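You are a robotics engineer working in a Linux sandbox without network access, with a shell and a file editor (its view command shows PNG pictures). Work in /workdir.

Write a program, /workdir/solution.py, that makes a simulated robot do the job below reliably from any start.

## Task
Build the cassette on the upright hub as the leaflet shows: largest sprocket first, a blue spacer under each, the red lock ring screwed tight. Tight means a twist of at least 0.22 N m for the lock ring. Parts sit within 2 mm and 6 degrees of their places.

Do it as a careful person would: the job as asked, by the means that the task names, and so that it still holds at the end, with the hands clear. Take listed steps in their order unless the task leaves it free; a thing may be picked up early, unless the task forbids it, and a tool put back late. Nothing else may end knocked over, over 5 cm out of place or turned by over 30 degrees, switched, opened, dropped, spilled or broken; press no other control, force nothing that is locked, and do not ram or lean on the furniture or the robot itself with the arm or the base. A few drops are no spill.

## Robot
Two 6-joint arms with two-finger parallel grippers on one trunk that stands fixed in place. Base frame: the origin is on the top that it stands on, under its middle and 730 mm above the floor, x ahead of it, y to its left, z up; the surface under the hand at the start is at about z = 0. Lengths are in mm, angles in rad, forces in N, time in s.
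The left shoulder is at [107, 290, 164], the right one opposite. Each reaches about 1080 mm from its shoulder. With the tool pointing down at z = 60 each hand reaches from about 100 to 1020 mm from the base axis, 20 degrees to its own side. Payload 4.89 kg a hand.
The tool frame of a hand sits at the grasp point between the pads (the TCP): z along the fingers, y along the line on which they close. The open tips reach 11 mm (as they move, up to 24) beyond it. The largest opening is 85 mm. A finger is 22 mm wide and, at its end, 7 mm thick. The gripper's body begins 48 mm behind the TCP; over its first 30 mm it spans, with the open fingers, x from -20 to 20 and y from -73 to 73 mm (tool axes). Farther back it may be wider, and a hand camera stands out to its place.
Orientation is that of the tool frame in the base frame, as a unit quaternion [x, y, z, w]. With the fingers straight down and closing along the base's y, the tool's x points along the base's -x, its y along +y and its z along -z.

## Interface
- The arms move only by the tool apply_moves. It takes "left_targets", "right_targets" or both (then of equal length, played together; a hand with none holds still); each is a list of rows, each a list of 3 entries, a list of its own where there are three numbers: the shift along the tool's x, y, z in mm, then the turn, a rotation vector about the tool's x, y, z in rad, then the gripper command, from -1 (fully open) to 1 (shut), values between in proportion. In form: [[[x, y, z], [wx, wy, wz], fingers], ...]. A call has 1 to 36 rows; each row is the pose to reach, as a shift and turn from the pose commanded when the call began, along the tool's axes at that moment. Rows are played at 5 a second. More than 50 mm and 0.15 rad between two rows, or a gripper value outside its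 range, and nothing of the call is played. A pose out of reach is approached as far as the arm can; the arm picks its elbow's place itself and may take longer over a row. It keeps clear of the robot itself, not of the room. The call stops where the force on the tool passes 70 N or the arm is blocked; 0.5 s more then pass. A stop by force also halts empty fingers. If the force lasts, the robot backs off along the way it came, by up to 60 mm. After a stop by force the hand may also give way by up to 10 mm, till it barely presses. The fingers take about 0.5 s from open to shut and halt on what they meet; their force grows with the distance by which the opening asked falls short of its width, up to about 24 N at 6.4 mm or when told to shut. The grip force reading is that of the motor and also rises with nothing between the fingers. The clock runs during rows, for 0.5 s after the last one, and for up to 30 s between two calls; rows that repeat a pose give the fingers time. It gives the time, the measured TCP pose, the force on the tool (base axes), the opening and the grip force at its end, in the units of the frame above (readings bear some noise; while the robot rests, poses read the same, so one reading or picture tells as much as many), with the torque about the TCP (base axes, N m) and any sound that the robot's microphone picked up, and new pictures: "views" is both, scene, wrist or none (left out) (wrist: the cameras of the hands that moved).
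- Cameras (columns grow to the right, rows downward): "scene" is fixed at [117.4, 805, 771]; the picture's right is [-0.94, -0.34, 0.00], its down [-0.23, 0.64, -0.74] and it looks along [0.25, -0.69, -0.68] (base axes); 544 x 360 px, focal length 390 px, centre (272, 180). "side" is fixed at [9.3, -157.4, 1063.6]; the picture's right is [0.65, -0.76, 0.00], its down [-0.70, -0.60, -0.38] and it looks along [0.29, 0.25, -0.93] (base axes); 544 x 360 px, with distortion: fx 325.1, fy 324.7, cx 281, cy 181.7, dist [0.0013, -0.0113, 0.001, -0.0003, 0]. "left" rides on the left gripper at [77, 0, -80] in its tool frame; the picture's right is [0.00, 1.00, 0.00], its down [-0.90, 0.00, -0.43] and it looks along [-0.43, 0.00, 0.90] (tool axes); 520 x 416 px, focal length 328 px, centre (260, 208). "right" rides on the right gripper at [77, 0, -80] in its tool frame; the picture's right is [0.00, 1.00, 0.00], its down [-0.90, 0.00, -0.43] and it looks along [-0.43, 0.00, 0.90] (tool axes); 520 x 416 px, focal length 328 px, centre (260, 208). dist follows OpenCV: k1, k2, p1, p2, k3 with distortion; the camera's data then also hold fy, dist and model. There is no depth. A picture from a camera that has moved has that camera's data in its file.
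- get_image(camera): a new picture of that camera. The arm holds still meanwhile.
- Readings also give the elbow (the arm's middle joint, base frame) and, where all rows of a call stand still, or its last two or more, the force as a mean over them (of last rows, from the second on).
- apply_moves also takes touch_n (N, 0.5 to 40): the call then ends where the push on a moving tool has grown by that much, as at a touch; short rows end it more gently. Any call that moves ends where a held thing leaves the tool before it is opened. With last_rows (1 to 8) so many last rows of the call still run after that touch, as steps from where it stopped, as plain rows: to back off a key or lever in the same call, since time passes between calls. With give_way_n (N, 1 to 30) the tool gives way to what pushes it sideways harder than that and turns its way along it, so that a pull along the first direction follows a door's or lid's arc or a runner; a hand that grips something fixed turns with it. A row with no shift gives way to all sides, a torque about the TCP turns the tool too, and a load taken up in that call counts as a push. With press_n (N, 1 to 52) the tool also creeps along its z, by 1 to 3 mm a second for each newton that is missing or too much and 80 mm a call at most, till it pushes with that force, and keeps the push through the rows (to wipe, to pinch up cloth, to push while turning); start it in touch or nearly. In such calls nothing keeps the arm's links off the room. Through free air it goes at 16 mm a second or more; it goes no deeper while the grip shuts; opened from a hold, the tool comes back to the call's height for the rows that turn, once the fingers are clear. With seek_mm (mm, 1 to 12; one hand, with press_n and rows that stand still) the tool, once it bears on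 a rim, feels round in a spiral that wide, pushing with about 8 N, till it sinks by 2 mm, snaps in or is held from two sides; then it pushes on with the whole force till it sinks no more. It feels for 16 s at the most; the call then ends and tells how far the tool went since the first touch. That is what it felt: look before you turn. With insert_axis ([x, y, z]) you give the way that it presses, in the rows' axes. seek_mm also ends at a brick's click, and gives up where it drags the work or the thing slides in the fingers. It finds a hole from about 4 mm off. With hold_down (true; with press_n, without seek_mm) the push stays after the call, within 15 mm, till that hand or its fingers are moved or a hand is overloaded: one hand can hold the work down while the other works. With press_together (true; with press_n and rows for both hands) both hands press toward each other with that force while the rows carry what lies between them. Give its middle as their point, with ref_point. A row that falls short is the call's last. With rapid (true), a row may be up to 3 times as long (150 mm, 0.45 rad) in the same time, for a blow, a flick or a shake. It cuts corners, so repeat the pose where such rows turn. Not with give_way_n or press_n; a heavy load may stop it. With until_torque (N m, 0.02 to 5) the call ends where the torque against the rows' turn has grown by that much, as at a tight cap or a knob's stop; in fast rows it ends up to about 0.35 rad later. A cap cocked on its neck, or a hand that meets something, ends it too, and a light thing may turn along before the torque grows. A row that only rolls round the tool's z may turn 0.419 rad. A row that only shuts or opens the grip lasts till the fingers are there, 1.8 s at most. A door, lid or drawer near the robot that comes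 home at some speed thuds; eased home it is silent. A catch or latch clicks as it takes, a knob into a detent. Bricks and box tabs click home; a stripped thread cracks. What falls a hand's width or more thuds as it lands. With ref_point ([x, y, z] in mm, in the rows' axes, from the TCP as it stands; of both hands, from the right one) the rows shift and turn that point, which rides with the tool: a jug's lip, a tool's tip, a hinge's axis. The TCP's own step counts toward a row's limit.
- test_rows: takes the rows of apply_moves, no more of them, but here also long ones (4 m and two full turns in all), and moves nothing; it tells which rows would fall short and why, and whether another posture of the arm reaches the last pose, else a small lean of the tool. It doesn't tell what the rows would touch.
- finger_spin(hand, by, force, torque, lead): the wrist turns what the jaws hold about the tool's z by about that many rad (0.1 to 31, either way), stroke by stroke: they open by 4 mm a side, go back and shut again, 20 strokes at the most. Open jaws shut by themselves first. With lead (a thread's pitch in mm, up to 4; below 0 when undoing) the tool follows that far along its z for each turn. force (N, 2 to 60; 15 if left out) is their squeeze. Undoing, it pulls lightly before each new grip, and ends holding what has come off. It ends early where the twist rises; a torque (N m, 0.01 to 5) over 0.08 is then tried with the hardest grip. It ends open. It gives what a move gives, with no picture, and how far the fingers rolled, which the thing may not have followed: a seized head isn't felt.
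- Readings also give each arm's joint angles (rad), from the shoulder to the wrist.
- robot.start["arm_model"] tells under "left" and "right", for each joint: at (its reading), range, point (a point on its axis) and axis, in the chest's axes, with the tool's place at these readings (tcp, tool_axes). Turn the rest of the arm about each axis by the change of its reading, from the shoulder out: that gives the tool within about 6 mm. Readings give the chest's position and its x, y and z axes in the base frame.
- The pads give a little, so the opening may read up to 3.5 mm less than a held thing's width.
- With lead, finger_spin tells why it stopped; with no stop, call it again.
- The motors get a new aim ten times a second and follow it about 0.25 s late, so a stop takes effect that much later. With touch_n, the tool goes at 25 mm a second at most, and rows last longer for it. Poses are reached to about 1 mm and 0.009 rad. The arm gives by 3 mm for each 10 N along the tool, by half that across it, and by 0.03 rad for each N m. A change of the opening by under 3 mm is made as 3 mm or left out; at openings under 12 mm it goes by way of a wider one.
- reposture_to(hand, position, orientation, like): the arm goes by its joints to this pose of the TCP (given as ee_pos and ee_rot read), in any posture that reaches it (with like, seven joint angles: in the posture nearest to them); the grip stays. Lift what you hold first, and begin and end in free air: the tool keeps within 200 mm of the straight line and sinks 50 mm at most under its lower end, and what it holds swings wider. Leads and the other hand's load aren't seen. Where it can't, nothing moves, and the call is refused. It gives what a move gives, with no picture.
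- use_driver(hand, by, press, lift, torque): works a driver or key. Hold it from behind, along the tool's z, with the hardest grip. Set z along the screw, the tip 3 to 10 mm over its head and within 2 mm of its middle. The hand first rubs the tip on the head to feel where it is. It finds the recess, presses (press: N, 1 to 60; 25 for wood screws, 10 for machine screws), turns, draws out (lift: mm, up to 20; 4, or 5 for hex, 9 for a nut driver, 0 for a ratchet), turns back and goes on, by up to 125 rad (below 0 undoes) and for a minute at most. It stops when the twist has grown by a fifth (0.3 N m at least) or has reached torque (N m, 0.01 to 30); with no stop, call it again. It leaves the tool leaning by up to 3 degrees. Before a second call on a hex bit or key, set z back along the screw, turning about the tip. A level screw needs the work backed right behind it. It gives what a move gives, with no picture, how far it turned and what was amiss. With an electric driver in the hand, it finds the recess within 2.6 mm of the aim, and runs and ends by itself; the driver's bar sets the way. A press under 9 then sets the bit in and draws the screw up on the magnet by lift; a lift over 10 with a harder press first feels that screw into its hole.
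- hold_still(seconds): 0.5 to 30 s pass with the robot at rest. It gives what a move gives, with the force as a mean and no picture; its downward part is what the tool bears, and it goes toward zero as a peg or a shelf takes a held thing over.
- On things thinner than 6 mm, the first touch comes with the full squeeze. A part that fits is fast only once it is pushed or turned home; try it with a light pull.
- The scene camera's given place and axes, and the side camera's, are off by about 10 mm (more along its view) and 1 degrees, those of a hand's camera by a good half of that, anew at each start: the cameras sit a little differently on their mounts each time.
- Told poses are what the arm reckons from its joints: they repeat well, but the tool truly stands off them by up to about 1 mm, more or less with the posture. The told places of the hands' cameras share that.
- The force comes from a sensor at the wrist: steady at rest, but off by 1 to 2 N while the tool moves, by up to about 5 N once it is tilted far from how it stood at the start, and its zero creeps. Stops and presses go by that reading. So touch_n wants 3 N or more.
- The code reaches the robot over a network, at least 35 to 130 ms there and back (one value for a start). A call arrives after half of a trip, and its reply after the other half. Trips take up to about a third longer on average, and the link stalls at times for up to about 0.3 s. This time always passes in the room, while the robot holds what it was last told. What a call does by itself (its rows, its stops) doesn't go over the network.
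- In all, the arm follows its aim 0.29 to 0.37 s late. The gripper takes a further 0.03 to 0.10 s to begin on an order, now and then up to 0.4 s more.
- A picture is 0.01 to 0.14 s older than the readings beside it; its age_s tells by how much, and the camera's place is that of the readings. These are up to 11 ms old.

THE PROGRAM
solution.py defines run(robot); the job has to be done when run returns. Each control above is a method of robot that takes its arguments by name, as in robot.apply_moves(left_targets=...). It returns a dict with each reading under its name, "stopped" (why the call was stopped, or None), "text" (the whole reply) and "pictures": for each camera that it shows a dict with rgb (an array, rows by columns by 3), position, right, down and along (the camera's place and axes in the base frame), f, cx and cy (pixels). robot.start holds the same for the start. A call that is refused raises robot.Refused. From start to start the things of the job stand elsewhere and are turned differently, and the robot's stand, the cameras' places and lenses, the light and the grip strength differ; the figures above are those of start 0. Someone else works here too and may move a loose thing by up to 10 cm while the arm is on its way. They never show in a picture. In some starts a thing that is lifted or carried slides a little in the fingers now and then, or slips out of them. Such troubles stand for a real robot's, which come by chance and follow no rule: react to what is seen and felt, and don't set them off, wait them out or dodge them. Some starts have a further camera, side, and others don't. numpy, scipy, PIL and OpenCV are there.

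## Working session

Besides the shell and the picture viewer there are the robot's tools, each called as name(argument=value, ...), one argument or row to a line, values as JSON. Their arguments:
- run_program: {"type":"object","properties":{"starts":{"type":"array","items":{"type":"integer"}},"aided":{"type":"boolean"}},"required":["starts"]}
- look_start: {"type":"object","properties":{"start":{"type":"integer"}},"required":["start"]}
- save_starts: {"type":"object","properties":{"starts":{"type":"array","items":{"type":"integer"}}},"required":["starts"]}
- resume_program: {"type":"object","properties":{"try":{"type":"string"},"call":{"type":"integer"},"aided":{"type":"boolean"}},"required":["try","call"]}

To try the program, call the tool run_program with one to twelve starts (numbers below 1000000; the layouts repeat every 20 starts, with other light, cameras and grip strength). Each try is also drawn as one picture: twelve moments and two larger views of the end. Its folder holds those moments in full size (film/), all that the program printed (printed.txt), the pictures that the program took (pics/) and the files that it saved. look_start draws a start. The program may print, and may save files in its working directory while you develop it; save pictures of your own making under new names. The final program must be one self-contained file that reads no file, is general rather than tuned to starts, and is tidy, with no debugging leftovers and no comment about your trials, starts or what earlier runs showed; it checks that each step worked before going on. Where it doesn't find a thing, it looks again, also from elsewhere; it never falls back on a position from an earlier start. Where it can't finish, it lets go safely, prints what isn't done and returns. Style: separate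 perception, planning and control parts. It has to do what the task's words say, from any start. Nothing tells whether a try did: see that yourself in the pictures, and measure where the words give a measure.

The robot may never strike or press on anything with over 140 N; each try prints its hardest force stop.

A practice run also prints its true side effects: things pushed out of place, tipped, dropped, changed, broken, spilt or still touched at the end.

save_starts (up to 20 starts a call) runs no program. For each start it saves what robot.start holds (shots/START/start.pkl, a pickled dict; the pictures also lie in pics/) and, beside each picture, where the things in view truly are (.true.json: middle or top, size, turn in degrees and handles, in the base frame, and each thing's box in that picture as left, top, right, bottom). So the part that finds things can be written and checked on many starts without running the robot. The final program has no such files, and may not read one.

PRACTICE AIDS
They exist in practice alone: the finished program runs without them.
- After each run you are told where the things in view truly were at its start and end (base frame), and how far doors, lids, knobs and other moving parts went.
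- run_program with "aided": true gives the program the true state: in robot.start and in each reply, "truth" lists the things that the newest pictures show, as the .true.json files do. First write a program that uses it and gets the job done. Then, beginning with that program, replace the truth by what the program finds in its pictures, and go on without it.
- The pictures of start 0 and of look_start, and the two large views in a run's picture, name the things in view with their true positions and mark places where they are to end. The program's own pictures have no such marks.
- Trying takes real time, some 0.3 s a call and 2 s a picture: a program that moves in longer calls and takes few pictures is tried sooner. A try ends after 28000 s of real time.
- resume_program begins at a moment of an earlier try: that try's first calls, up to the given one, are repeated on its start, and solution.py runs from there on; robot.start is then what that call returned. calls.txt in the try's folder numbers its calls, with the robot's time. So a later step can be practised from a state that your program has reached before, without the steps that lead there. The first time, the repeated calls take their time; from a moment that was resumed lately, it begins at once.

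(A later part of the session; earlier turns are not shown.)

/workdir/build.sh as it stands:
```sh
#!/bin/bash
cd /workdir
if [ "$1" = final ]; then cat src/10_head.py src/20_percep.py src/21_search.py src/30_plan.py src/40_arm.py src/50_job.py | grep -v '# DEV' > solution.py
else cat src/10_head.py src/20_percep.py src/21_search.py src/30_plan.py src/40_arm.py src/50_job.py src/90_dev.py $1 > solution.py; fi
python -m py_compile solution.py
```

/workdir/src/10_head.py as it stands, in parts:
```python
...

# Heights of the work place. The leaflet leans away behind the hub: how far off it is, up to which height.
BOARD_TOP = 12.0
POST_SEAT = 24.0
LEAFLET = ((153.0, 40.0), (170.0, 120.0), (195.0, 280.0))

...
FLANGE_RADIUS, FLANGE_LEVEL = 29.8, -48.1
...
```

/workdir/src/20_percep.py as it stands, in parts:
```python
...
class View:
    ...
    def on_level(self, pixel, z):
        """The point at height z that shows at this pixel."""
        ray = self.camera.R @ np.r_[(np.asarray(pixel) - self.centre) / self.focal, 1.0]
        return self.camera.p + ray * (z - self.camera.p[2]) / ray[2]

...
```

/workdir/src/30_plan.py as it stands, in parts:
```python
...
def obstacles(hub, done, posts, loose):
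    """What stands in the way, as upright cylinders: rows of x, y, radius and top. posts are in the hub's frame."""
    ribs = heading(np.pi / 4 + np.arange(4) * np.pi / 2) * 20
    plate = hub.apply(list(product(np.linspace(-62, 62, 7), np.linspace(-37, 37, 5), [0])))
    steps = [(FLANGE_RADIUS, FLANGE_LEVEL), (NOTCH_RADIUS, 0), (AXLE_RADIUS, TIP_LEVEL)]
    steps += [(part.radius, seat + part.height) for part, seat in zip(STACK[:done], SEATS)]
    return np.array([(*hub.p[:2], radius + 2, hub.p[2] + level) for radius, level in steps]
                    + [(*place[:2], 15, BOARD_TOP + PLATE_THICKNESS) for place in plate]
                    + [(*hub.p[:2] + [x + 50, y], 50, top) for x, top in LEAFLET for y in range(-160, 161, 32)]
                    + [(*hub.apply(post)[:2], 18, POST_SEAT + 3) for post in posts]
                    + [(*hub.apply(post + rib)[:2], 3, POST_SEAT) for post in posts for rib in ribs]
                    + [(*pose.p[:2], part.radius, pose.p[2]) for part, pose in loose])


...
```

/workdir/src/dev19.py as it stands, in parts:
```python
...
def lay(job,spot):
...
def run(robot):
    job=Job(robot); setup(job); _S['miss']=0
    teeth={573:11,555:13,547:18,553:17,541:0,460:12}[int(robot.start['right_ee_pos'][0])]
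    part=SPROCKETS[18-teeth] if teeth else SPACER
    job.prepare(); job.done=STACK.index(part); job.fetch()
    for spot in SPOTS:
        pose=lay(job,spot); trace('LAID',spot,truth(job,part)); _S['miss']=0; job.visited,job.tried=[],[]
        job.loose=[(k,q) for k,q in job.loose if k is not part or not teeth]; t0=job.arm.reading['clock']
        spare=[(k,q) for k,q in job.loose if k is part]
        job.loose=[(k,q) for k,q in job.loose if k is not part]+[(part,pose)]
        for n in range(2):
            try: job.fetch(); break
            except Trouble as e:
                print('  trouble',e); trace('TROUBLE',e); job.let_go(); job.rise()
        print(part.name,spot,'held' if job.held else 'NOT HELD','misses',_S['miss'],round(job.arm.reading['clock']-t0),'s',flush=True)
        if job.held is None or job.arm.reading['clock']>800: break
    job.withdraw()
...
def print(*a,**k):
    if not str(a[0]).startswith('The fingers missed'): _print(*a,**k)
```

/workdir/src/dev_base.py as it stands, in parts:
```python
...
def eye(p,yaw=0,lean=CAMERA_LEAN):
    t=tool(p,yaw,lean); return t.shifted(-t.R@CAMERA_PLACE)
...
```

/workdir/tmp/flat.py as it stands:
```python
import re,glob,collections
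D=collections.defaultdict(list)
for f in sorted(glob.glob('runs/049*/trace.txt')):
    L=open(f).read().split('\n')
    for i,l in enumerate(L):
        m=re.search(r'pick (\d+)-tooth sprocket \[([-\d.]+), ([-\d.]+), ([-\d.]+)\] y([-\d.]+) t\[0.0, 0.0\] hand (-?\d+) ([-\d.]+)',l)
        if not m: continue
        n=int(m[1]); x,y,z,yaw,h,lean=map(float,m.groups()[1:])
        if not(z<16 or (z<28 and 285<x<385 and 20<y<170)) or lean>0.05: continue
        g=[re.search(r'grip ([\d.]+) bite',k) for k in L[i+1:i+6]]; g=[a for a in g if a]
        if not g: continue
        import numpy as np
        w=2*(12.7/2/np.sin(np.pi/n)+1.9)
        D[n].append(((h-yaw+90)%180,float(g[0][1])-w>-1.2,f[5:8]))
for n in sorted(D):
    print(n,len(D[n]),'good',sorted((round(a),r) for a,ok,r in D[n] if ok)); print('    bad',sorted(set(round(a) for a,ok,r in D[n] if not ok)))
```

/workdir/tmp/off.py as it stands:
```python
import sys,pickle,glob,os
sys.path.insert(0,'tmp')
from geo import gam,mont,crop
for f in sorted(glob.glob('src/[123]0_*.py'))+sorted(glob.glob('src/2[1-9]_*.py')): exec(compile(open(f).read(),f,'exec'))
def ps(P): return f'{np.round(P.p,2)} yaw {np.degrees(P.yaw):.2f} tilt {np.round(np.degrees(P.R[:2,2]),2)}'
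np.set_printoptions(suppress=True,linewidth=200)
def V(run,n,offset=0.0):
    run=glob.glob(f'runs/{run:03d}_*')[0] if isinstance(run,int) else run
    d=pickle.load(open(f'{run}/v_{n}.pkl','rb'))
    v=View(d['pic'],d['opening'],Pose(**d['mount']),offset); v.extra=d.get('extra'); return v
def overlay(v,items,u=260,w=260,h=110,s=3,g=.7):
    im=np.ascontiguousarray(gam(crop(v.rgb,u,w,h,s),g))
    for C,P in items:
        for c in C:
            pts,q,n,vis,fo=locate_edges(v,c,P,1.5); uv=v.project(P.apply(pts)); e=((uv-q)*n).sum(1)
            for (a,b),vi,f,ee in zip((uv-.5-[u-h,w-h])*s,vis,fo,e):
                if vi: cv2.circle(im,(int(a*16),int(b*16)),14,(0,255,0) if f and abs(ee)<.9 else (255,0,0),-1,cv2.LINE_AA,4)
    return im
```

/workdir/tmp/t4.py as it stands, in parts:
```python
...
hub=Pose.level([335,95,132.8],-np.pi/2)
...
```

View /workdir/tmp/a.png

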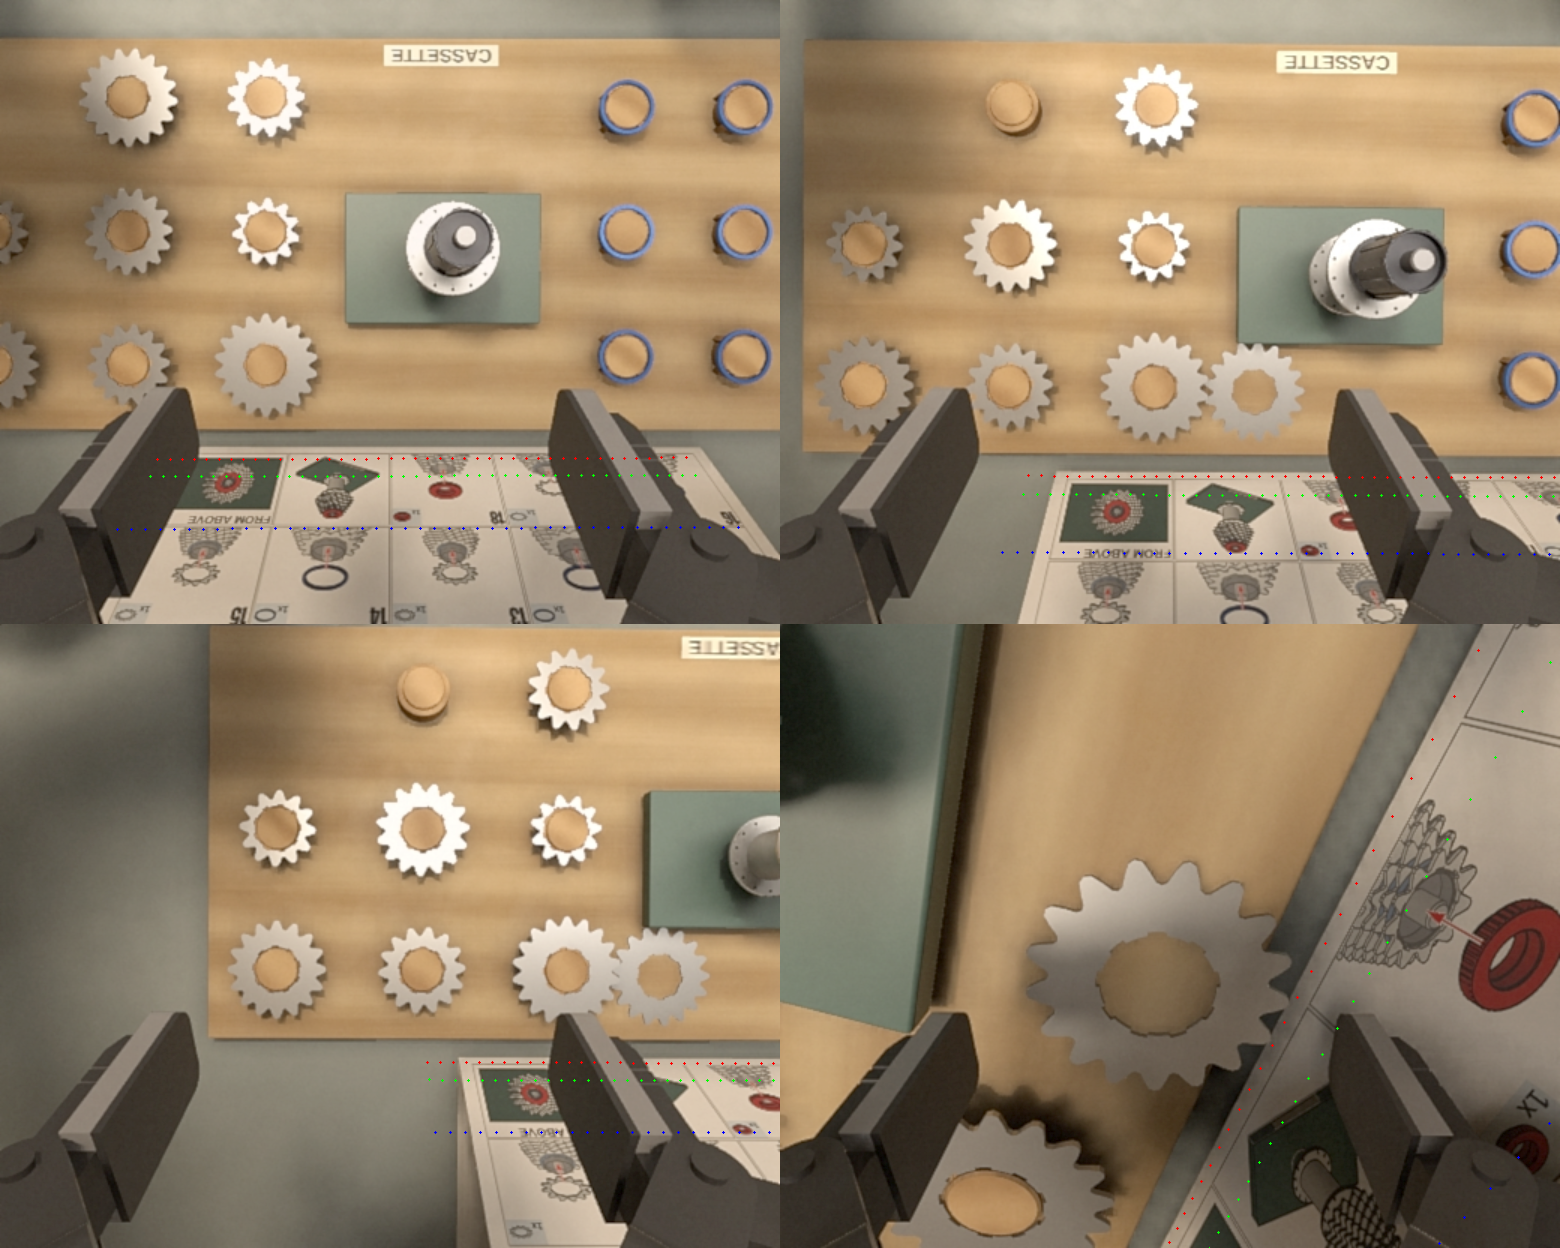

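```bash
cd /workdir && export OMP_NUM_THREADS=1 && cat > tmp/t8.py <<'E'
exec(open('tmp/off.py').read())
def tri(obs):
    A=np.zeros((3,3)); b=np.zeros(3)
    for n,u in obs:
        v=V('runs/049_start5',n); d=v.on_level(np.array(u)/1.5,0)-v.camera.p; d/=np.linalg.norm(d); M=np.eye(3)-np.outer(d,d); A+=M; b+=M@v.camera.p
    return np.round(np.linalg.solve(A,b))
print(tri([(43,(277,471)),(44,(459,434))]), tri([(43,(258,562)),(44,(477,518))]))
E
python tmp/t8.py
```

```text
[ 485. -117.    5.] [ 522. -114.   69.]
```

```bash
cd /workdir && export OMP_NUM_THREADS=1 && python - <<'E'
p='src/10_head.py'; s=open(p).read()
s=s.replace("""# Heights of the work place. The leaflet leans away behind the hub: how far off it is, up to which height.""","# The work place. The leaflet stands behind the hub, and rises away from it.")
s=s.replace("LEAFLET = ((153.0, 40.0), (170.0, 120.0), (195.0, 280.0))","LEAFLET_FOOT, LEAFLET_SLOPE = 150.0, 1.73")
open(p,'w').write(s)
p='src/30_plan.py'; s=open(p).read()
s=s.replace("""                    + [(*hub.p[:2] + [x + 50, y], 50, top) for x, top in LEAFLET for y in range(-160, 161, 32)]
""","""                    + [(*hub.p[:2] + [LEAFLET_FOOT + x + 50, y], 50, LEAFLET_SLOPE * (x + 10)) for x, y in leaflet]
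""")
s=s.replace("""    steps = [(FLANGE_RADIUS""","""    leaflet = product(range(2, 90, 20), range(-160, 161, 32))
    steps = [(FLANGE_RADIUS""")
open(p,'w').write(s)
E
python tmp/t4.py; python tmp/t6.py | grep tooth | cut -d']' -f2; python - <<'E'
import re
p='src/dev19.py'; s=open(p).read()
s=re.sub(r'SPOTS=.*','SPOTS=[(425,60,12),(420,100,12),(365,60,24),(450,140,12),(300,-5,12),(370,130,24)]',s).replace('>800: break','>520: break')
s=s.replace("        pose=lay(job,spot); trace","        try: pose=lay(job,spot)\n        except Trouble as e:\n            print('lay failed',e); break\n        trace")
s=s.replace("{573:11,555:13,547:18,553:17,541:0,460:12}","{573:11,555:15,547:18,553:17,541:14,460:12}")
open(p,'w').write(s)
E
./build.sh src/dev19.py
```

```text
11 (430, 40, 13.8) -> [445.  14.] press yaw 37 lean 0.0 [11.  8.] clear 5.2 4.0 | grip before lean 0.0 4.5 after yaw 66 0.0 6.2 0.77
11 (450, 150, 13.8) -> [440. 189.] press yaw -43 lean 0.0 [0. 0.] clear 10.7 28.8 | grip before lean 0.0 2.0 after yaw 86 0.0 8.8 0.81
11 (465, 60, 13.8) -> [452.  12.] press yaw -3 lean 0.15 [ 6. -0.] clear 7.8 11.3 | grip before lean 0.22 1.9 after yaw 46 0.0 2.0 0.79
11 (415, 95, 13.8) -> [457. 137.] press yaw -103 lean 0.55 [ 4. 16.] clear 0.3 4.5 | grip before lean 0.0 1.6 after yaw 33 0.22 2.2 0.76
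11 (362, 52, 25.8) -> [362.  -3.] press yaw -43 lean 0.55 [ 12. -11.] clear 1.8 1.8 | grip before lean 0.22 -4.7 after yaw 79 0.0 4.4 0.8
17 (430, 40, 13.8) -> [442.  18.] press yaw -23 lean 0.15 [17. -7.] clear 10.6 10.6 | grip before lean 0.0 4.5 after yaw 46 0.0 3.1 0.78
17 (450, 150, 13.8) -> [434. 208.] press yaw -23 lean 0.0 [0. 0.] clear 10.7 17.4 | grip before lean 0.0 8.5 after yaw 59 0.0 6.1 0.8
17 (465, 60, 13.8) -> [442.  21.] press yaw 37 lean 0.0 [-20. -15.] clear 9.4 10.1 | grip before lean 0.22 2.6 after yaw 46 0.0 2.9 0.85
17 (415, 95, 13.8) -> [457. 137.] press yaw -23 lean 0.35 [21. -9.] clear 4.2 1.5 | grip before lean 0.0 3.6 after yaw 19 0.22 4.4 0.79
17 (362, 52, 25.8) -> [362.   2.] press yaw 77 lean 0.0 [ -6. -25.] clear 1.8 1.9 | grip before lean 0.22 -2.3 after yaw 93 0.0 4.5 0.75
 [(-3, -3, 0.0), (3, 3, 0.0), (10, 10, 0.0)
 [(7, -10, 0.0), (14, -3, 0.0), (0, -17, 0.0)
 [(17, -17, 0.0), (11, -23, 0.0), (24, -10, 0.0)
 [(28, -23, 0.0), (21, -30, 0.0), (34, -17, 0.0)
 [(31, -37, 0.0), (38, -30, 0.0), (25, -43, 0.0)
 [(42, -43, 0.0), (48, -37, 0.0), (35, -50, 0.0)
 [(-8, 10, 0.0), (-15, 3, 0.0), (-1, 17, 0.0)
 [(62, -57, 0.0), (69, -50, 0.0), (56, -63, 0.0)
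```

run_program(
  starts=[1,5,7,9],
  aided=true,
)

```text
start 1: the program ran to its end; ended at 562 s after 312 calls; force stops 0; side effects: none; picture: runs/050_start1/film.png
truly, at the start (base frame, mm): cassette spacer middle [220.0, 235.0, 26.0], turned -90.0 degrees; eighteen tooth sprocket middle [417.0, -40.0, 25.0], turned -90.0 degrees; cassette spacer middle [220.0, 325.0, 26.0], turned -90.0 degrees; seventeen tooth sprocket middle [213.0, -145.0, 25.0], turned -73.0 degrees; cassette spacer middle [220.0, 415.0, 26.0], turned -90.0 degrees; sixteen tooth sprocket middle [417.0, -250.0, 25.0], turned -56.0 degrees; cassette spacer middle [315.0, 235.0, 26.0], turned -90.0 degrees; fifteen tooth sprocket middle [315.0, -145.0, 25.0], turned -39.0 degrees; cassette spacer middle [315.0, 325.0, 26.0], turned -90.0 degrees; fourteen tooth sprocket middle [417.0, -145.0, 25.0], turned -22.0 degrees; cassette spacer middle [315.0, 415.0, 26.0], turned -90.0 degrees; thirteen tooth sprocket middle [213.0, -40.0, 25.0], turned -5.0 degrees; cassette spacer middle [410.0, 235.0, 26.0], turned -90.0 degrees; twelve tooth sprocket middle [315.0, -250.0, 25.0], turned 12.0 degrees; cassette spacer middle [410.0, 325.0, 26.0], turned -90.0 degrees; eleven tooth sprocket middle [315.0, -40.0, 25.0], turned 29.0 degrees
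truly, at the end (base frame, mm): cassette spacer middle [220.0, 235.0, 26.0], turned -90.0 degrees; eighteen tooth sprocket middle [418.0, -40.0, 25.0], turned -87.0 degrees; cassette spacer middle [220.0, 325.0, 26.0], turned -90.0 degrees; seventeen tooth sprocket middle [213.0, -145.0, 25.0], turned -73.0 degrees; cassette spacer middle [220.0, 415.0, 26.0], turned -90.0 degrees; sixteen tooth sprocket middle [417.0, -250.0, 25.0], turned -56.0 degrees; cassette spacer middle [315.0, 235.0, 26.0], turned -90.0 degrees; fifteen tooth sprocket middle [215.0, 96.0, 13.0], turned -90.0 degrees; cassette spacer middle [315.0, 325.0, 26.0], turned -90.0 degrees; fourteen tooth sprocket middle [417.0, -145.0, 25.0], turned -22.0 degrees; cassette spacer middle [315.0, 415.0, 26.0], turned -90.0 degrees; thirteen tooth sprocket middle [213.0, -40.0, 25.0], turned -5.0 degrees; cassette spacer middle [410.0, 235.0, 26.0], turned -90.0 degrees; twelve tooth sprocket middle [315.0, -250.0, 25.0], turned 12.0 degrees; cassette spacer middle [410.0, 325.0, 26.0], turned -90.0 degrees; eleven tooth sprocket middle [315.0, -40.0, 25.0], turned 29.0 degrees
15-tooth sprocket (425, 60, 12) held misses 1 61 s
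15-tooth sprocket (420, 100, 12) held misses 0 25 s
  trouble the 15-tooth sprocket is not where it was
15-tooth sprocket (365, 60, 24) held misses 6 259 s
15-tooth sprocket (450, 140, 12) held misses 0 18 s

start 5: the program ran to its end; ended at 352 s after 292 calls; force stops 0; side effects: none; picture: runs/050_start5/film.png
truly, at the start (base frame, mm): cassette spacer middle [220.0, 235.0, 26.0], turned -90.0 degrees; eighteen tooth sprocket middle [417.0, -40.0, 25.0], turned -90.0 degrees; cassette spacer middle [220.0, 325.0, 26.0], turned -90.0 degrees; seventeen tooth sprocket middle [213.0, -145.0, 25.0], turned -73.0 degrees; cassette spacer middle [220.0, 415.0, 26.0], turned -90.0 degrees; sixteen tooth sprocket middle [417.0, -250.0, 25.0], turned -56.0 degrees; cassette spacer middle [315.0, 235.0, 26.0], turned -90.0 degrees; fifteen tooth sprocket middle [315.0, -145.0, 25.0], turned -39.0 degrees; cassette spacer middle [315.0, 325.0, 26.0], turned -90.0 degrees; fourteen tooth sprocket middle [417.0, -145.0, 25.0], turned -22.0 degrees; cassette spacer middle [315.0, 415.0, 26.0], turned -90.0 degrees; thirteen tooth sprocket middle [213.0, -40.0, 25.0], turned -5.0 degrees; twelve tooth sprocket middle [315.0, -250.0, 25.0], turned 12.0 degrees; cassette spacer middle [410.0, 325.0, 26.0], turned -90.0 degrees; eleven tooth sprocket middle [315.0, -40.0, 25.0], turned 29.0 degrees; lock ring middle [401.0, 499.0, 15.0], turned 137.0 degrees
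truly, at the end (base frame, mm): cassette spacer middle [220.0, 235.0, 26.0], turned -90.0 degrees; eighteen tooth sprocket middle [417.0, -40.0, 25.0], turned -90.0 degrees; cassette spacer middle [220.0, 325.0, 26.0], turned -90.0 degrees; seventeen tooth sprocket middle [452.0, 28.0, 13.0], turned 97.0 degrees; cassette spacer middle [220.0, 415.0, 26.0], turned -90.0 degrees; sixteen tooth sprocket middle [417.0, -250.0, 25.0], turned -56.0 degrees; cassette spacer middle [315.0, 235.0, 26.0], turned -90.0 degrees; fifteen tooth sprocket middle [315.0, -145.0, 25.0], turned -39.0 degrees; cassette spacer middle [315.0, 325.0, 26.0], turned -90.0 degrees; fourteen tooth sprocket middle [417.0, -145.0, 25.0], turned -22.0 degrees; cassette spacer middle [315.0, 415.0, 26.0], turned -90.0 degrees; thirteen tooth sprocket middle [213.0, -40.0, 25.0], turned -5.0 degrees; cassette spacer middle [410.0, 235.0, 26.0], turned -90.0 degrees; twelve tooth sprocket middle [315.0, -250.0, 25.0], turned 12.0 degrees; cassette spacer middle [410.0, 325.0, 26.0], turned -90.0 degrees; eleven tooth sprocket middle [315.0, -40.0, 25.0], turned 29.0 degrees
  trouble something is in the way to the 17-tooth sprocket
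  trouble the right hand did not get through (out of reach)
17-tooth sprocket (425, 60, 12) NOT HELD misses 4 205 s

start 7: the program ran to its end; ended at 552 s after 286 calls; force stops 0; side effects: none; picture: runs/050_start7/film.png
truly, at the start (base frame, mm): cassette spacer middle [220.0, 235.0, 26.0], turned -90.0 degrees; eighteen tooth sprocket middle [417.0, -40.0, 25.0], turned -90.0 degrees; cassette spacer middle [220.0, 325.0, 26.0], turned -90.0 degrees; seventeen tooth sprocket middle [213.0, -145.0, 25.0], turned -73.0 degrees; cassette spacer middle [220.0, 415.0, 26.0], turned -90.0 degrees; sixteen tooth sprocket middle [417.0, -250.0, 25.0], turned -56.0 degrees; cassette spacer middle [315.0, 235.0, 26.0], turned -90.0 degrees; fifteen tooth sprocket middle [315.0, -145.0, 25.0], turned -39.0 degrees; cassette spacer middle [315.0, 325.0, 26.0], turned -90.0 degrees; fourteen tooth sprocket middle [417.0, -145.0, 25.0], turned -22.0 degrees; cassette spacer middle [315.0, 415.0, 26.0], turned -90.0 degrees; thirteen tooth sprocket middle [213.0, -40.0, 25.0], turned -5.0 degrees; cassette spacer middle [410.0, 235.0, 26.0], turned -90.0 degrees; twelve tooth sprocket middle [315.0, -250.0, 25.0], turned 12.0 degrees; cassette spacer middle [410.0, 325.0, 26.0], turned -90.0 degrees; eleven tooth sprocket middle [315.0, -40.0, 25.0], turned 29.0 degrees
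truly, at the end (base frame, mm): cassette spacer middle [220.0, 235.0, 26.0], turned -90.0 degrees; eighteen tooth sprocket middle [418.0, -48.0, 25.0], turned -91.0 degrees; cassette spacer middle [220.0, 325.0, 26.0], turned -90.0 degrees; seventeen tooth sprocket middle [213.0, -145.0, 25.0], turned -73.0 degrees; cassette spacer middle [220.0, 415.0, 26.0], turned -90.0 degrees; sixteen tooth sprocket middle [417.0, -250.0, 25.0], turned -56.0 degrees; cassette spacer middle [315.0, 235.0, 26.0], turned -90.0 degrees; fifteen tooth sprocket middle [315.0, -145.0, 25.0], turned -39.0 degrees; cassette spacer middle [315.0, 325.0, 26.0], turned -90.0 degrees; fourteen tooth sprocket middle [215.0, 95.0, 13.0], turned -90.0 degrees; cassette spacer middle [315.0, 415.0, 26.0], turned -90.0 degrees; thirteen tooth sprocket middle [213.0, -40.0, 25.0], turned -5.0 degrees; cassette spacer middle [410.0, 235.0, 26.0], turned -90.0 degrees; twelve tooth sprocket middle [315.0, -250.0, 25.0], turned 12.0 degrees; cassette spacer middle [410.0, 325.0, 26.0], turned -90.0 degrees; eleven tooth sprocket middle [315.0, -40.0, 25.0], turned 29.0 degrees
14-tooth sprocket (425, 60, 12) held misses 2 117 s
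14-tooth sprocket (420, 100, 12) held misses 1 96 s
  trouble the 14-tooth sprocket is not where it was
14-tooth sprocket (365, 60, 24) held misses 1 77 s
14-tooth sprocket (450, 140, 12) held misses 0 22 s
14-tooth sprocket (300, -5, 12) held misses 0 23 s

start 9: the program ran to its end; ended at 548 s after 290 calls; force stops 0; side effects: none; picture: runs/050_start9/film.png
truly, at the start (base frame, mm): cassette spacer middle [220.0, 235.0, 26.0], turned -90.0 degrees; eighteen tooth sprocket middle [417.0, -40.0, 25.0], turned -90.0 degrees; cassette spacer middle [220.0, 325.0, 26.0], turned -90.0 degrees; seventeen tooth sprocket middle [213.0, -145.0, 25.0], turned -73.0 degrees; cassette spacer middle [220.0, 415.0, 26.0], turned -90.0 degrees; sixteen tooth sprocket middle [417.0, -250.0, 25.0], turned -56.0 degrees; cassette spacer middle [315.0, 235.0, 26.0], turned -90.0 degrees; fifteen tooth sprocket middle [315.0, -145.0, 25.0], turned -39.0 degrees; cassette spacer middle [315.0, 325.0, 26.0], turned -90.0 degrees; fourteen tooth sprocket middle [417.0, -145.0, 25.0], turned -22.0 degrees; cassette spacer middle [315.0, 415.0, 26.0], turned -90.0 degrees; thirteen tooth sprocket middle [213.0, -40.0, 25.0], turned -5.0 degrees; cassette spacer middle [410.0, 235.0, 26.0], turned -90.0 degrees; twelve tooth sprocket middle [315.0, -250.0, 25.0], turned 12.0 degrees; cassette spacer middle [410.0, 325.0, 26.0], turned -90.0 degrees; eleven tooth sprocket middle [315.0, -40.0, 25.0], turned 29.0 degrees
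truly, at the end (base frame, mm): cassette spacer middle [220.0, 235.0, 26.0], turned -90.0 degrees; eighteen tooth sprocket middle [417.0, -40.0, 25.0], turned -90.0 degrees; cassette spacer middle [220.0, 325.0, 26.0], turned -90.0 degrees; seventeen tooth sprocket middle [213.0, -145.0, 25.0], turned -73.0 degrees; cassette spacer middle [220.0, 415.0, 26.0], turned -90.0 degrees; sixteen tooth sprocket middle [417.0, -250.0, 25.0], turned -56.0 degrees; cassette spacer middle [315.0, 235.0, 26.0], turned -90.0 degrees; fifteen tooth sprocket middle [315.0, -145.0, 25.0], turned -39.0 degrees; cassette spacer middle [315.0, 325.0, 26.0], turned -90.0 degrees; fourteen tooth sprocket middle [417.0, -145.0, 25.0], turned -22.0 degrees; cassette spacer middle [315.0, 415.0, 26.0], turned -90.0 degrees; thirteen tooth sprocket middle [213.0, -40.0, 25.0], turned -5.0 degrees; cassette spacer middle [410.0, 235.0, 26.0], turned -90.0 degrees; twelve tooth sprocket middle [216.0, 95.0, 13.0], turned 149.0 degrees; cassette spacer middle [410.0, 325.0, 26.0], turned -90.0 degrees; eleven tooth sprocket middle [315.0, -40.0, 25.0], turned 29.0 degrees
12-tooth sprocket (425, 60, 12) held misses 1 60 s
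12-tooth sprocket (420, 100, 12) held misses 3 141 s
  trouble the 12-tooth sprocket is not where it was
12-tooth sprocket (365, 60, 24) held misses 1 76 s
12-tooth sprocket (450, 140, 12) held misses 0 26 s
12-tooth sprocket (300, -5, 12) held misses 0 23 s
```

```bash
cd /workdir; grep -E "LAID|pick|grip|press|TROUBLE|survey|stop.*None|stop" runs/050_start5/trace.txt | cut -c1-175 | tail -24; echo; grep -h -B7 -A3 "not where" runs/050_start[179]/trace.txt | cut -c1-150; sed -i "s#runs/049\*/trace.txt#runs/050*/trace.txt#" tmp/flat.py; python tmp/flat.py
```

```text
[150 #3 v21] pick 17-tooth sprocket [425.5, 60.1, 13.9] y57.4 t[0.0, 0.0] hand 124 0.0
[153 #3 v21] stop right [425.8, 59.9, 39.3] y124.1 t[0.2, 0.0] [-0.3 -0.1  1.5] stopped in row 6 (right hand): the force on the tool changed by as much as was asked; the comma
[155 #3 v21] grip 68.9 bite -10.8 [-0.2  0.1 -0.4] [  0.2  -0.1 -14.9]
[174 #3 v21] stop right [441.9, 53.7, 38.9] y-22.4 t[7.9, -3.2] [-0.7 -0.1  1.3] stopped in row 10 (right hand): the force on the tool changed by as much as was asked; the com
[174 #3 v21] press [425.5, 60.1, 13.9] y57.4 t[0.0, 0.0] to [450.3, 35.3, 13.9] y86.1 t[0.0, 0.0] hand -23 0.15 [  3. -18.] 0.2 [-0.7 -0.1  1.3]
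[196 #3 v22] stop right [440.2, 42.2, 68.0] y144.6 t[-23.9, 17.0] [ 3.2 -0.9 -0.9] stopped in row 5 (right hand): the force on the tool changed by as much as was asked; the co
[196 #3 v22] TROUBLE something is in the way to the 17-tooth sprocket
[209 #3 v25] survey right False 12[ 314 -251   27] 16[ 416 -252   27] 11[314 -41  25] 15[ 314 -146   26] 14[ 416 -147   25] 13[212 -41  24] 18[417 -42  25] 17[450  35  12]
[232 #3 v27] pick 17-tooth sprocket [449.9, 35.8, 13.8] y84.5 t[0.0, 0.0] hand 11 0.22
[235 #3 v27] stop right [452.7, 35.4, 27.8] y11.0 t[12.4, 2.4] [-0.4 -0.5  1.1] stopped in row 7 (right hand): the force on the tool changed by as much as was asked; the comma
[238 #3 v27] grip 79.7 bite 0.8 [-0.7  0.2  2.8] [ 0.7 -1.  -3.6]
[255 #3 v27] stop right [450.3, 36.0, 37.8] y24.2 t[-0.0, 0.2] [-0.8  0.1  0.9] stopped in row 11 (right hand): the force on the tool changed by as much as was asked; the comm
[255 #3 v27] press [449.9, 35.8, 13.8] y84.5 t[0.0, 0.0] to [448.6, 31.0, 13.8] y113.1 t[0.0, 0.0] hand 24 0.0 [0. 0.] 0.6 [-0.8  0.1  0.9]
[270 #3 v29] pick 17-tooth sprocket [450.0, 34.0, 14.0] y90.3 t[0.0, 0.0] hand 24 0.0
[276 #3 v29] stop right [450.3, 34.5, 32.0] y23.5 t[-0.6, 0.5] [-2.3  2.5 12. ] stopped in row 2 (right hand): the held thing left the tool; the commanded pose is now the meas
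[276 #3 v29] grip 63.1 bite 1.1 [-2.3  2.5 12. ] [-0.5  0.4 -7.1]
[293 #3 v29] stop right [449.5, 33.6, 37.7] y30.1 t[0.1, 0.1] [-0.3  0.1  1.1] stopped in row 11 (right hand): the force on the tool changed by as much as was asked; the comma
[293 #3 v29] press [450.0, 34.0, 14.0] y90.3 t[0.0, 0.0] to [447.5, 29.6, 14.0] y118.9 t[0.0, 0.0] hand 30 0.0 [0. 0.] 0.3 [-0.3  0.1  1.1]
[308 #3 v31] pick 17-tooth sprocket [452.8, 27.1, 14.0] y93.3 t[0.0, 0.0] hand 13 0.0
[314 #3 v31] grip 67.9 bite 1.5 [-1.8  0.3 13.3] [-0.7 -0.  -6.1]
[330 #3 v31] stop right [453.5, 26.6, 37.8] y13.4 t[0.4, -0.1] [-0.4  0.   1.4] stopped in row 10 (right hand): the force on the tool changed by as much as was asked; the comm
[330 #3 v31] press [452.8, 27.1, 14.0] y93.3 t[0.0, 0.0] to [448.0, 28.4, 14.0] y122.0 t[0.0, 0.0] hand 13 0.0 [0. 0.] 0.4 [-0.4  0.   1.4]
[343 #3 v32] stop right [431.9, 22.4, 195.6] y-138.4 t[-8.0, -4.3] [ 0.   0.2 -0.1] None
[343 #3 v32] TROUBLE the right hand did not get through (out of reach)

[236 #7 v25] stop left [426.7, 100.9, 32.6] y11.0 t[21.8, 4.2] [ 1.  -0.1  8.4] stopped in row 2 (left hand): the held thing left the tool; the comman
[236 #7 v25] grip 64.0 bite 1.4 [ 1.  -0.1  8.4] [ 2.1 -0.7 -6.7]
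[253 #7 v25] LAID (365, 60, 24) [([419.0, 100.0, 13.0], -156.0, 0)]
[264 #7 v25] stop left [387.8, 51.8, 51.5] y-20.7 t[28.1, -10.8] [ 1.5 -0.8  1.1] stopped in row 11 (left hand): the force on the tool changed by as m
[264 #7 v25] press [364.6, 60.2, 25.8] y39.2 t[0.0, 0.0] to [364.6, 0.2, 25.8] y67.9 t[0.0, 0.0] hand -21 0.55 [ 12. -21.] 0.0 [ 1.5 -0.8  1.1]
[267 #7 v25] slid [-0.4  0.3  0. ] [2.7 0.4 3.1]
[268 #7 v25] expect [364.2, 0.5, 25.8] y67.7 t[0.0, 0.0]
[276 #7 v26] TROUBLE the 15-tooth sprocket is not where it was
[284 #7 v29] survey right False 12[ 314 -250   26] 14[ 416 -145   25] 11[314 -40  25] 15[418  99  14] 13[212 -40  25] 16[ 416 -250   25]
[309 #7 v31] pick 15-tooth sprocket [418.5, 100.2, 13.3] y-36.1 t[0.0, 0.0] hand 11 0.4
[312 #7 v31] stop left [423.0, 101.0, 30.9] y10.5 t[21.9, 4.2] [1.2 0.5 1.8] stopped in row 8 (left hand): the force on the tool changed by as much as
--
[364 #9 v30] grip 60.8 bite 1.5 [-0.7  0.3  5.4] [ 0.  -0.2 -3.3]
[371 #9 v30] stop left [365.0, 60.9, 135.0] y114.5 t[0.5, 0.1] [ 0.   0.  -0.2] stopped in row 11 (left hand): the held thing left the tool; the comma
[375 #9 v30] LAID (365, 60, 24) [([403.0, 31.0, 22.0], 22.0, 163)]
[390 #9 v30] stop left [382.6, 46.5, 51.3] y-38.7 t[23.4, -18.6] [ 0.4 -1.5 -0.4] stopped in row 11 (left hand): the force on the tool changed by as m
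[390 #9 v30] press [365.1, 60.7, 25.8] y81.2 t[0.0, 0.0] to [365.1, 0.7, 25.8] y109.8 t[0.0, 0.0] hand -39 0.55 [-11. -19.] -0.2 [ 0.4 -1.5 -0.4]
[394 #9 v30] slid [-0.4  0.2 -2.6] [ 0.5 -2.2 -1.1]
[395 #9 v30] expect [364.7, 1.0, 25.8] y109.6 t[0.0, 0.0]
[405 #9 v31] TROUBLE the 14-tooth sprocket is not where it was
[416 #9 v34] survey right False 12[ 315 -250   27] 13[213 -40  25] 11[315 -40  26] 15[ 315 -145   27] 14[415  16  14]
[444 #9 v36] pick 14-tooth sprocket [414.9, 16.1, 13.4] y29.1 t[0.0, 0.0] hand 109 0.0
[447 #9 v36] stop right [415.6, 16.1, 29.1] y109.2 t[-0.5, 0.5] [-0.6 -0.1  0.8] stopped in row 7 (right hand): the force on the tool changed by as mu
--
[358 #13 v31] grip 52.9 bite 0.8 [-1.1  0.7  5.1] [-0.2  0.3 -3.7]
[369 #13 v31] stop left [363.4, 60.5, 84.4] y114.4 t[-0.1, -0.1] [-0.6  0.5 -0.1] stopped in row 19 (left hand): the held thing left the tool; the com
[374 #13 v31] LAID (365, 60, 24) [([405.0, 89.0, 21.0], 118.0, 17)]
[388 #13 v31] stop left [379.7, 50.2, 52.0] y-32.3 t[25.2, -15.9] [0.2 0.  0.4] stopped in row 11 (left hand): the force on the tool changed by as muc
[388 #13 v31] press [364.1, 60.5, 25.8] y-112.4 t[0.0, 0.0] to [364.1, 5.5, 25.8] y-83.8 t[0.0, 0.0] hand -32 0.55 [ 3. 18.] 0.5 [0.2 0.  0.4]
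[392 #13 v31] slid [0.  1.5 0.4] [0.2 3.9 5. ]
[393 #13 v31] expect [364.2, 7.4, 25.8] y-84.1 t[0.0, 0.0]
[402 #13 v32] TROUBLE the 12-tooth sprocket is not where it was
[413 #13 v35] survey right False 11[315 -40  26] 12[405  90  22]
[441 #13 v37] pick 12-tooth sprocket [406.1, 89.5, 20.9] y-0.9 t[16.6, 0.2] hand -1 0.51
[447 #13 v37] grip 52.9 bite 5.6 [-1.6 -1.5  3.1] [-0.6  0.2 -1.4]
12 6 good [(116, '050'), (137, '050'), (176, '050')]
    bad [23, 63, 157]
14 7 good [(90, '050'), (123, '050'), (170, '050'), (177, '050')]
    bad [4, 104, 137]
15 7 good [(90, '050'), (144, '050'), (150, '050')]
    bad [50, 57, 76, 130]
17 3 good []
    bad [10, 24, 157]
```

```bash
cd /workdir; cat build.sh; wc -l src/*.py; ls
```

```text
#!/bin/bash
cd /workdir
if [ "$1" = final ]; then cat src/10_head.py src/20_percep.py src/21_search.py src/30_plan.py src/40_arm.py src/50_job.py | grep -v '# DEV' > solution.py
else cat src/10_head.py src/20_percep.py src/21_search.py src/30_plan.py src/40_arm.py src/50_job.py src/90_dev.py $1 > solution.py; fi
python -m py_compile solution.py
   165 src/10_head.py
   220 src/20_percep.py
   282 src/21_search.py
   236 src/30_plan.py
   104 src/40_arm.py
   516 src/50_job.py
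    17 src/90_dev.py
    52 src/dev1.py
    25 src/dev10.py
    22 src/dev11.py
    10 src/dev12.py
    27 src/dev13.py
    15 src/dev14.py
    19 src/dev15.py
    23 src/dev16.py
    39 src/dev17.py
    50 src/dev18.py
    46 src/dev19.py
    27 src/dev2.py
    52 src/dev3.py
    27 src/dev4.py
    53 src/dev5.py
    15 src/dev6.py
    36 src/dev7.py
    17 src/dev8.py
    28 src/dev9.py
    26 src/dev_base.py
    13 src/st17.py
    13 src/st26.py
    13 src/st30.py
  2188 total
__pycache__
build.sh
old
pics
runs
shots
solution.py
src
src_old1
start0
tmp
```

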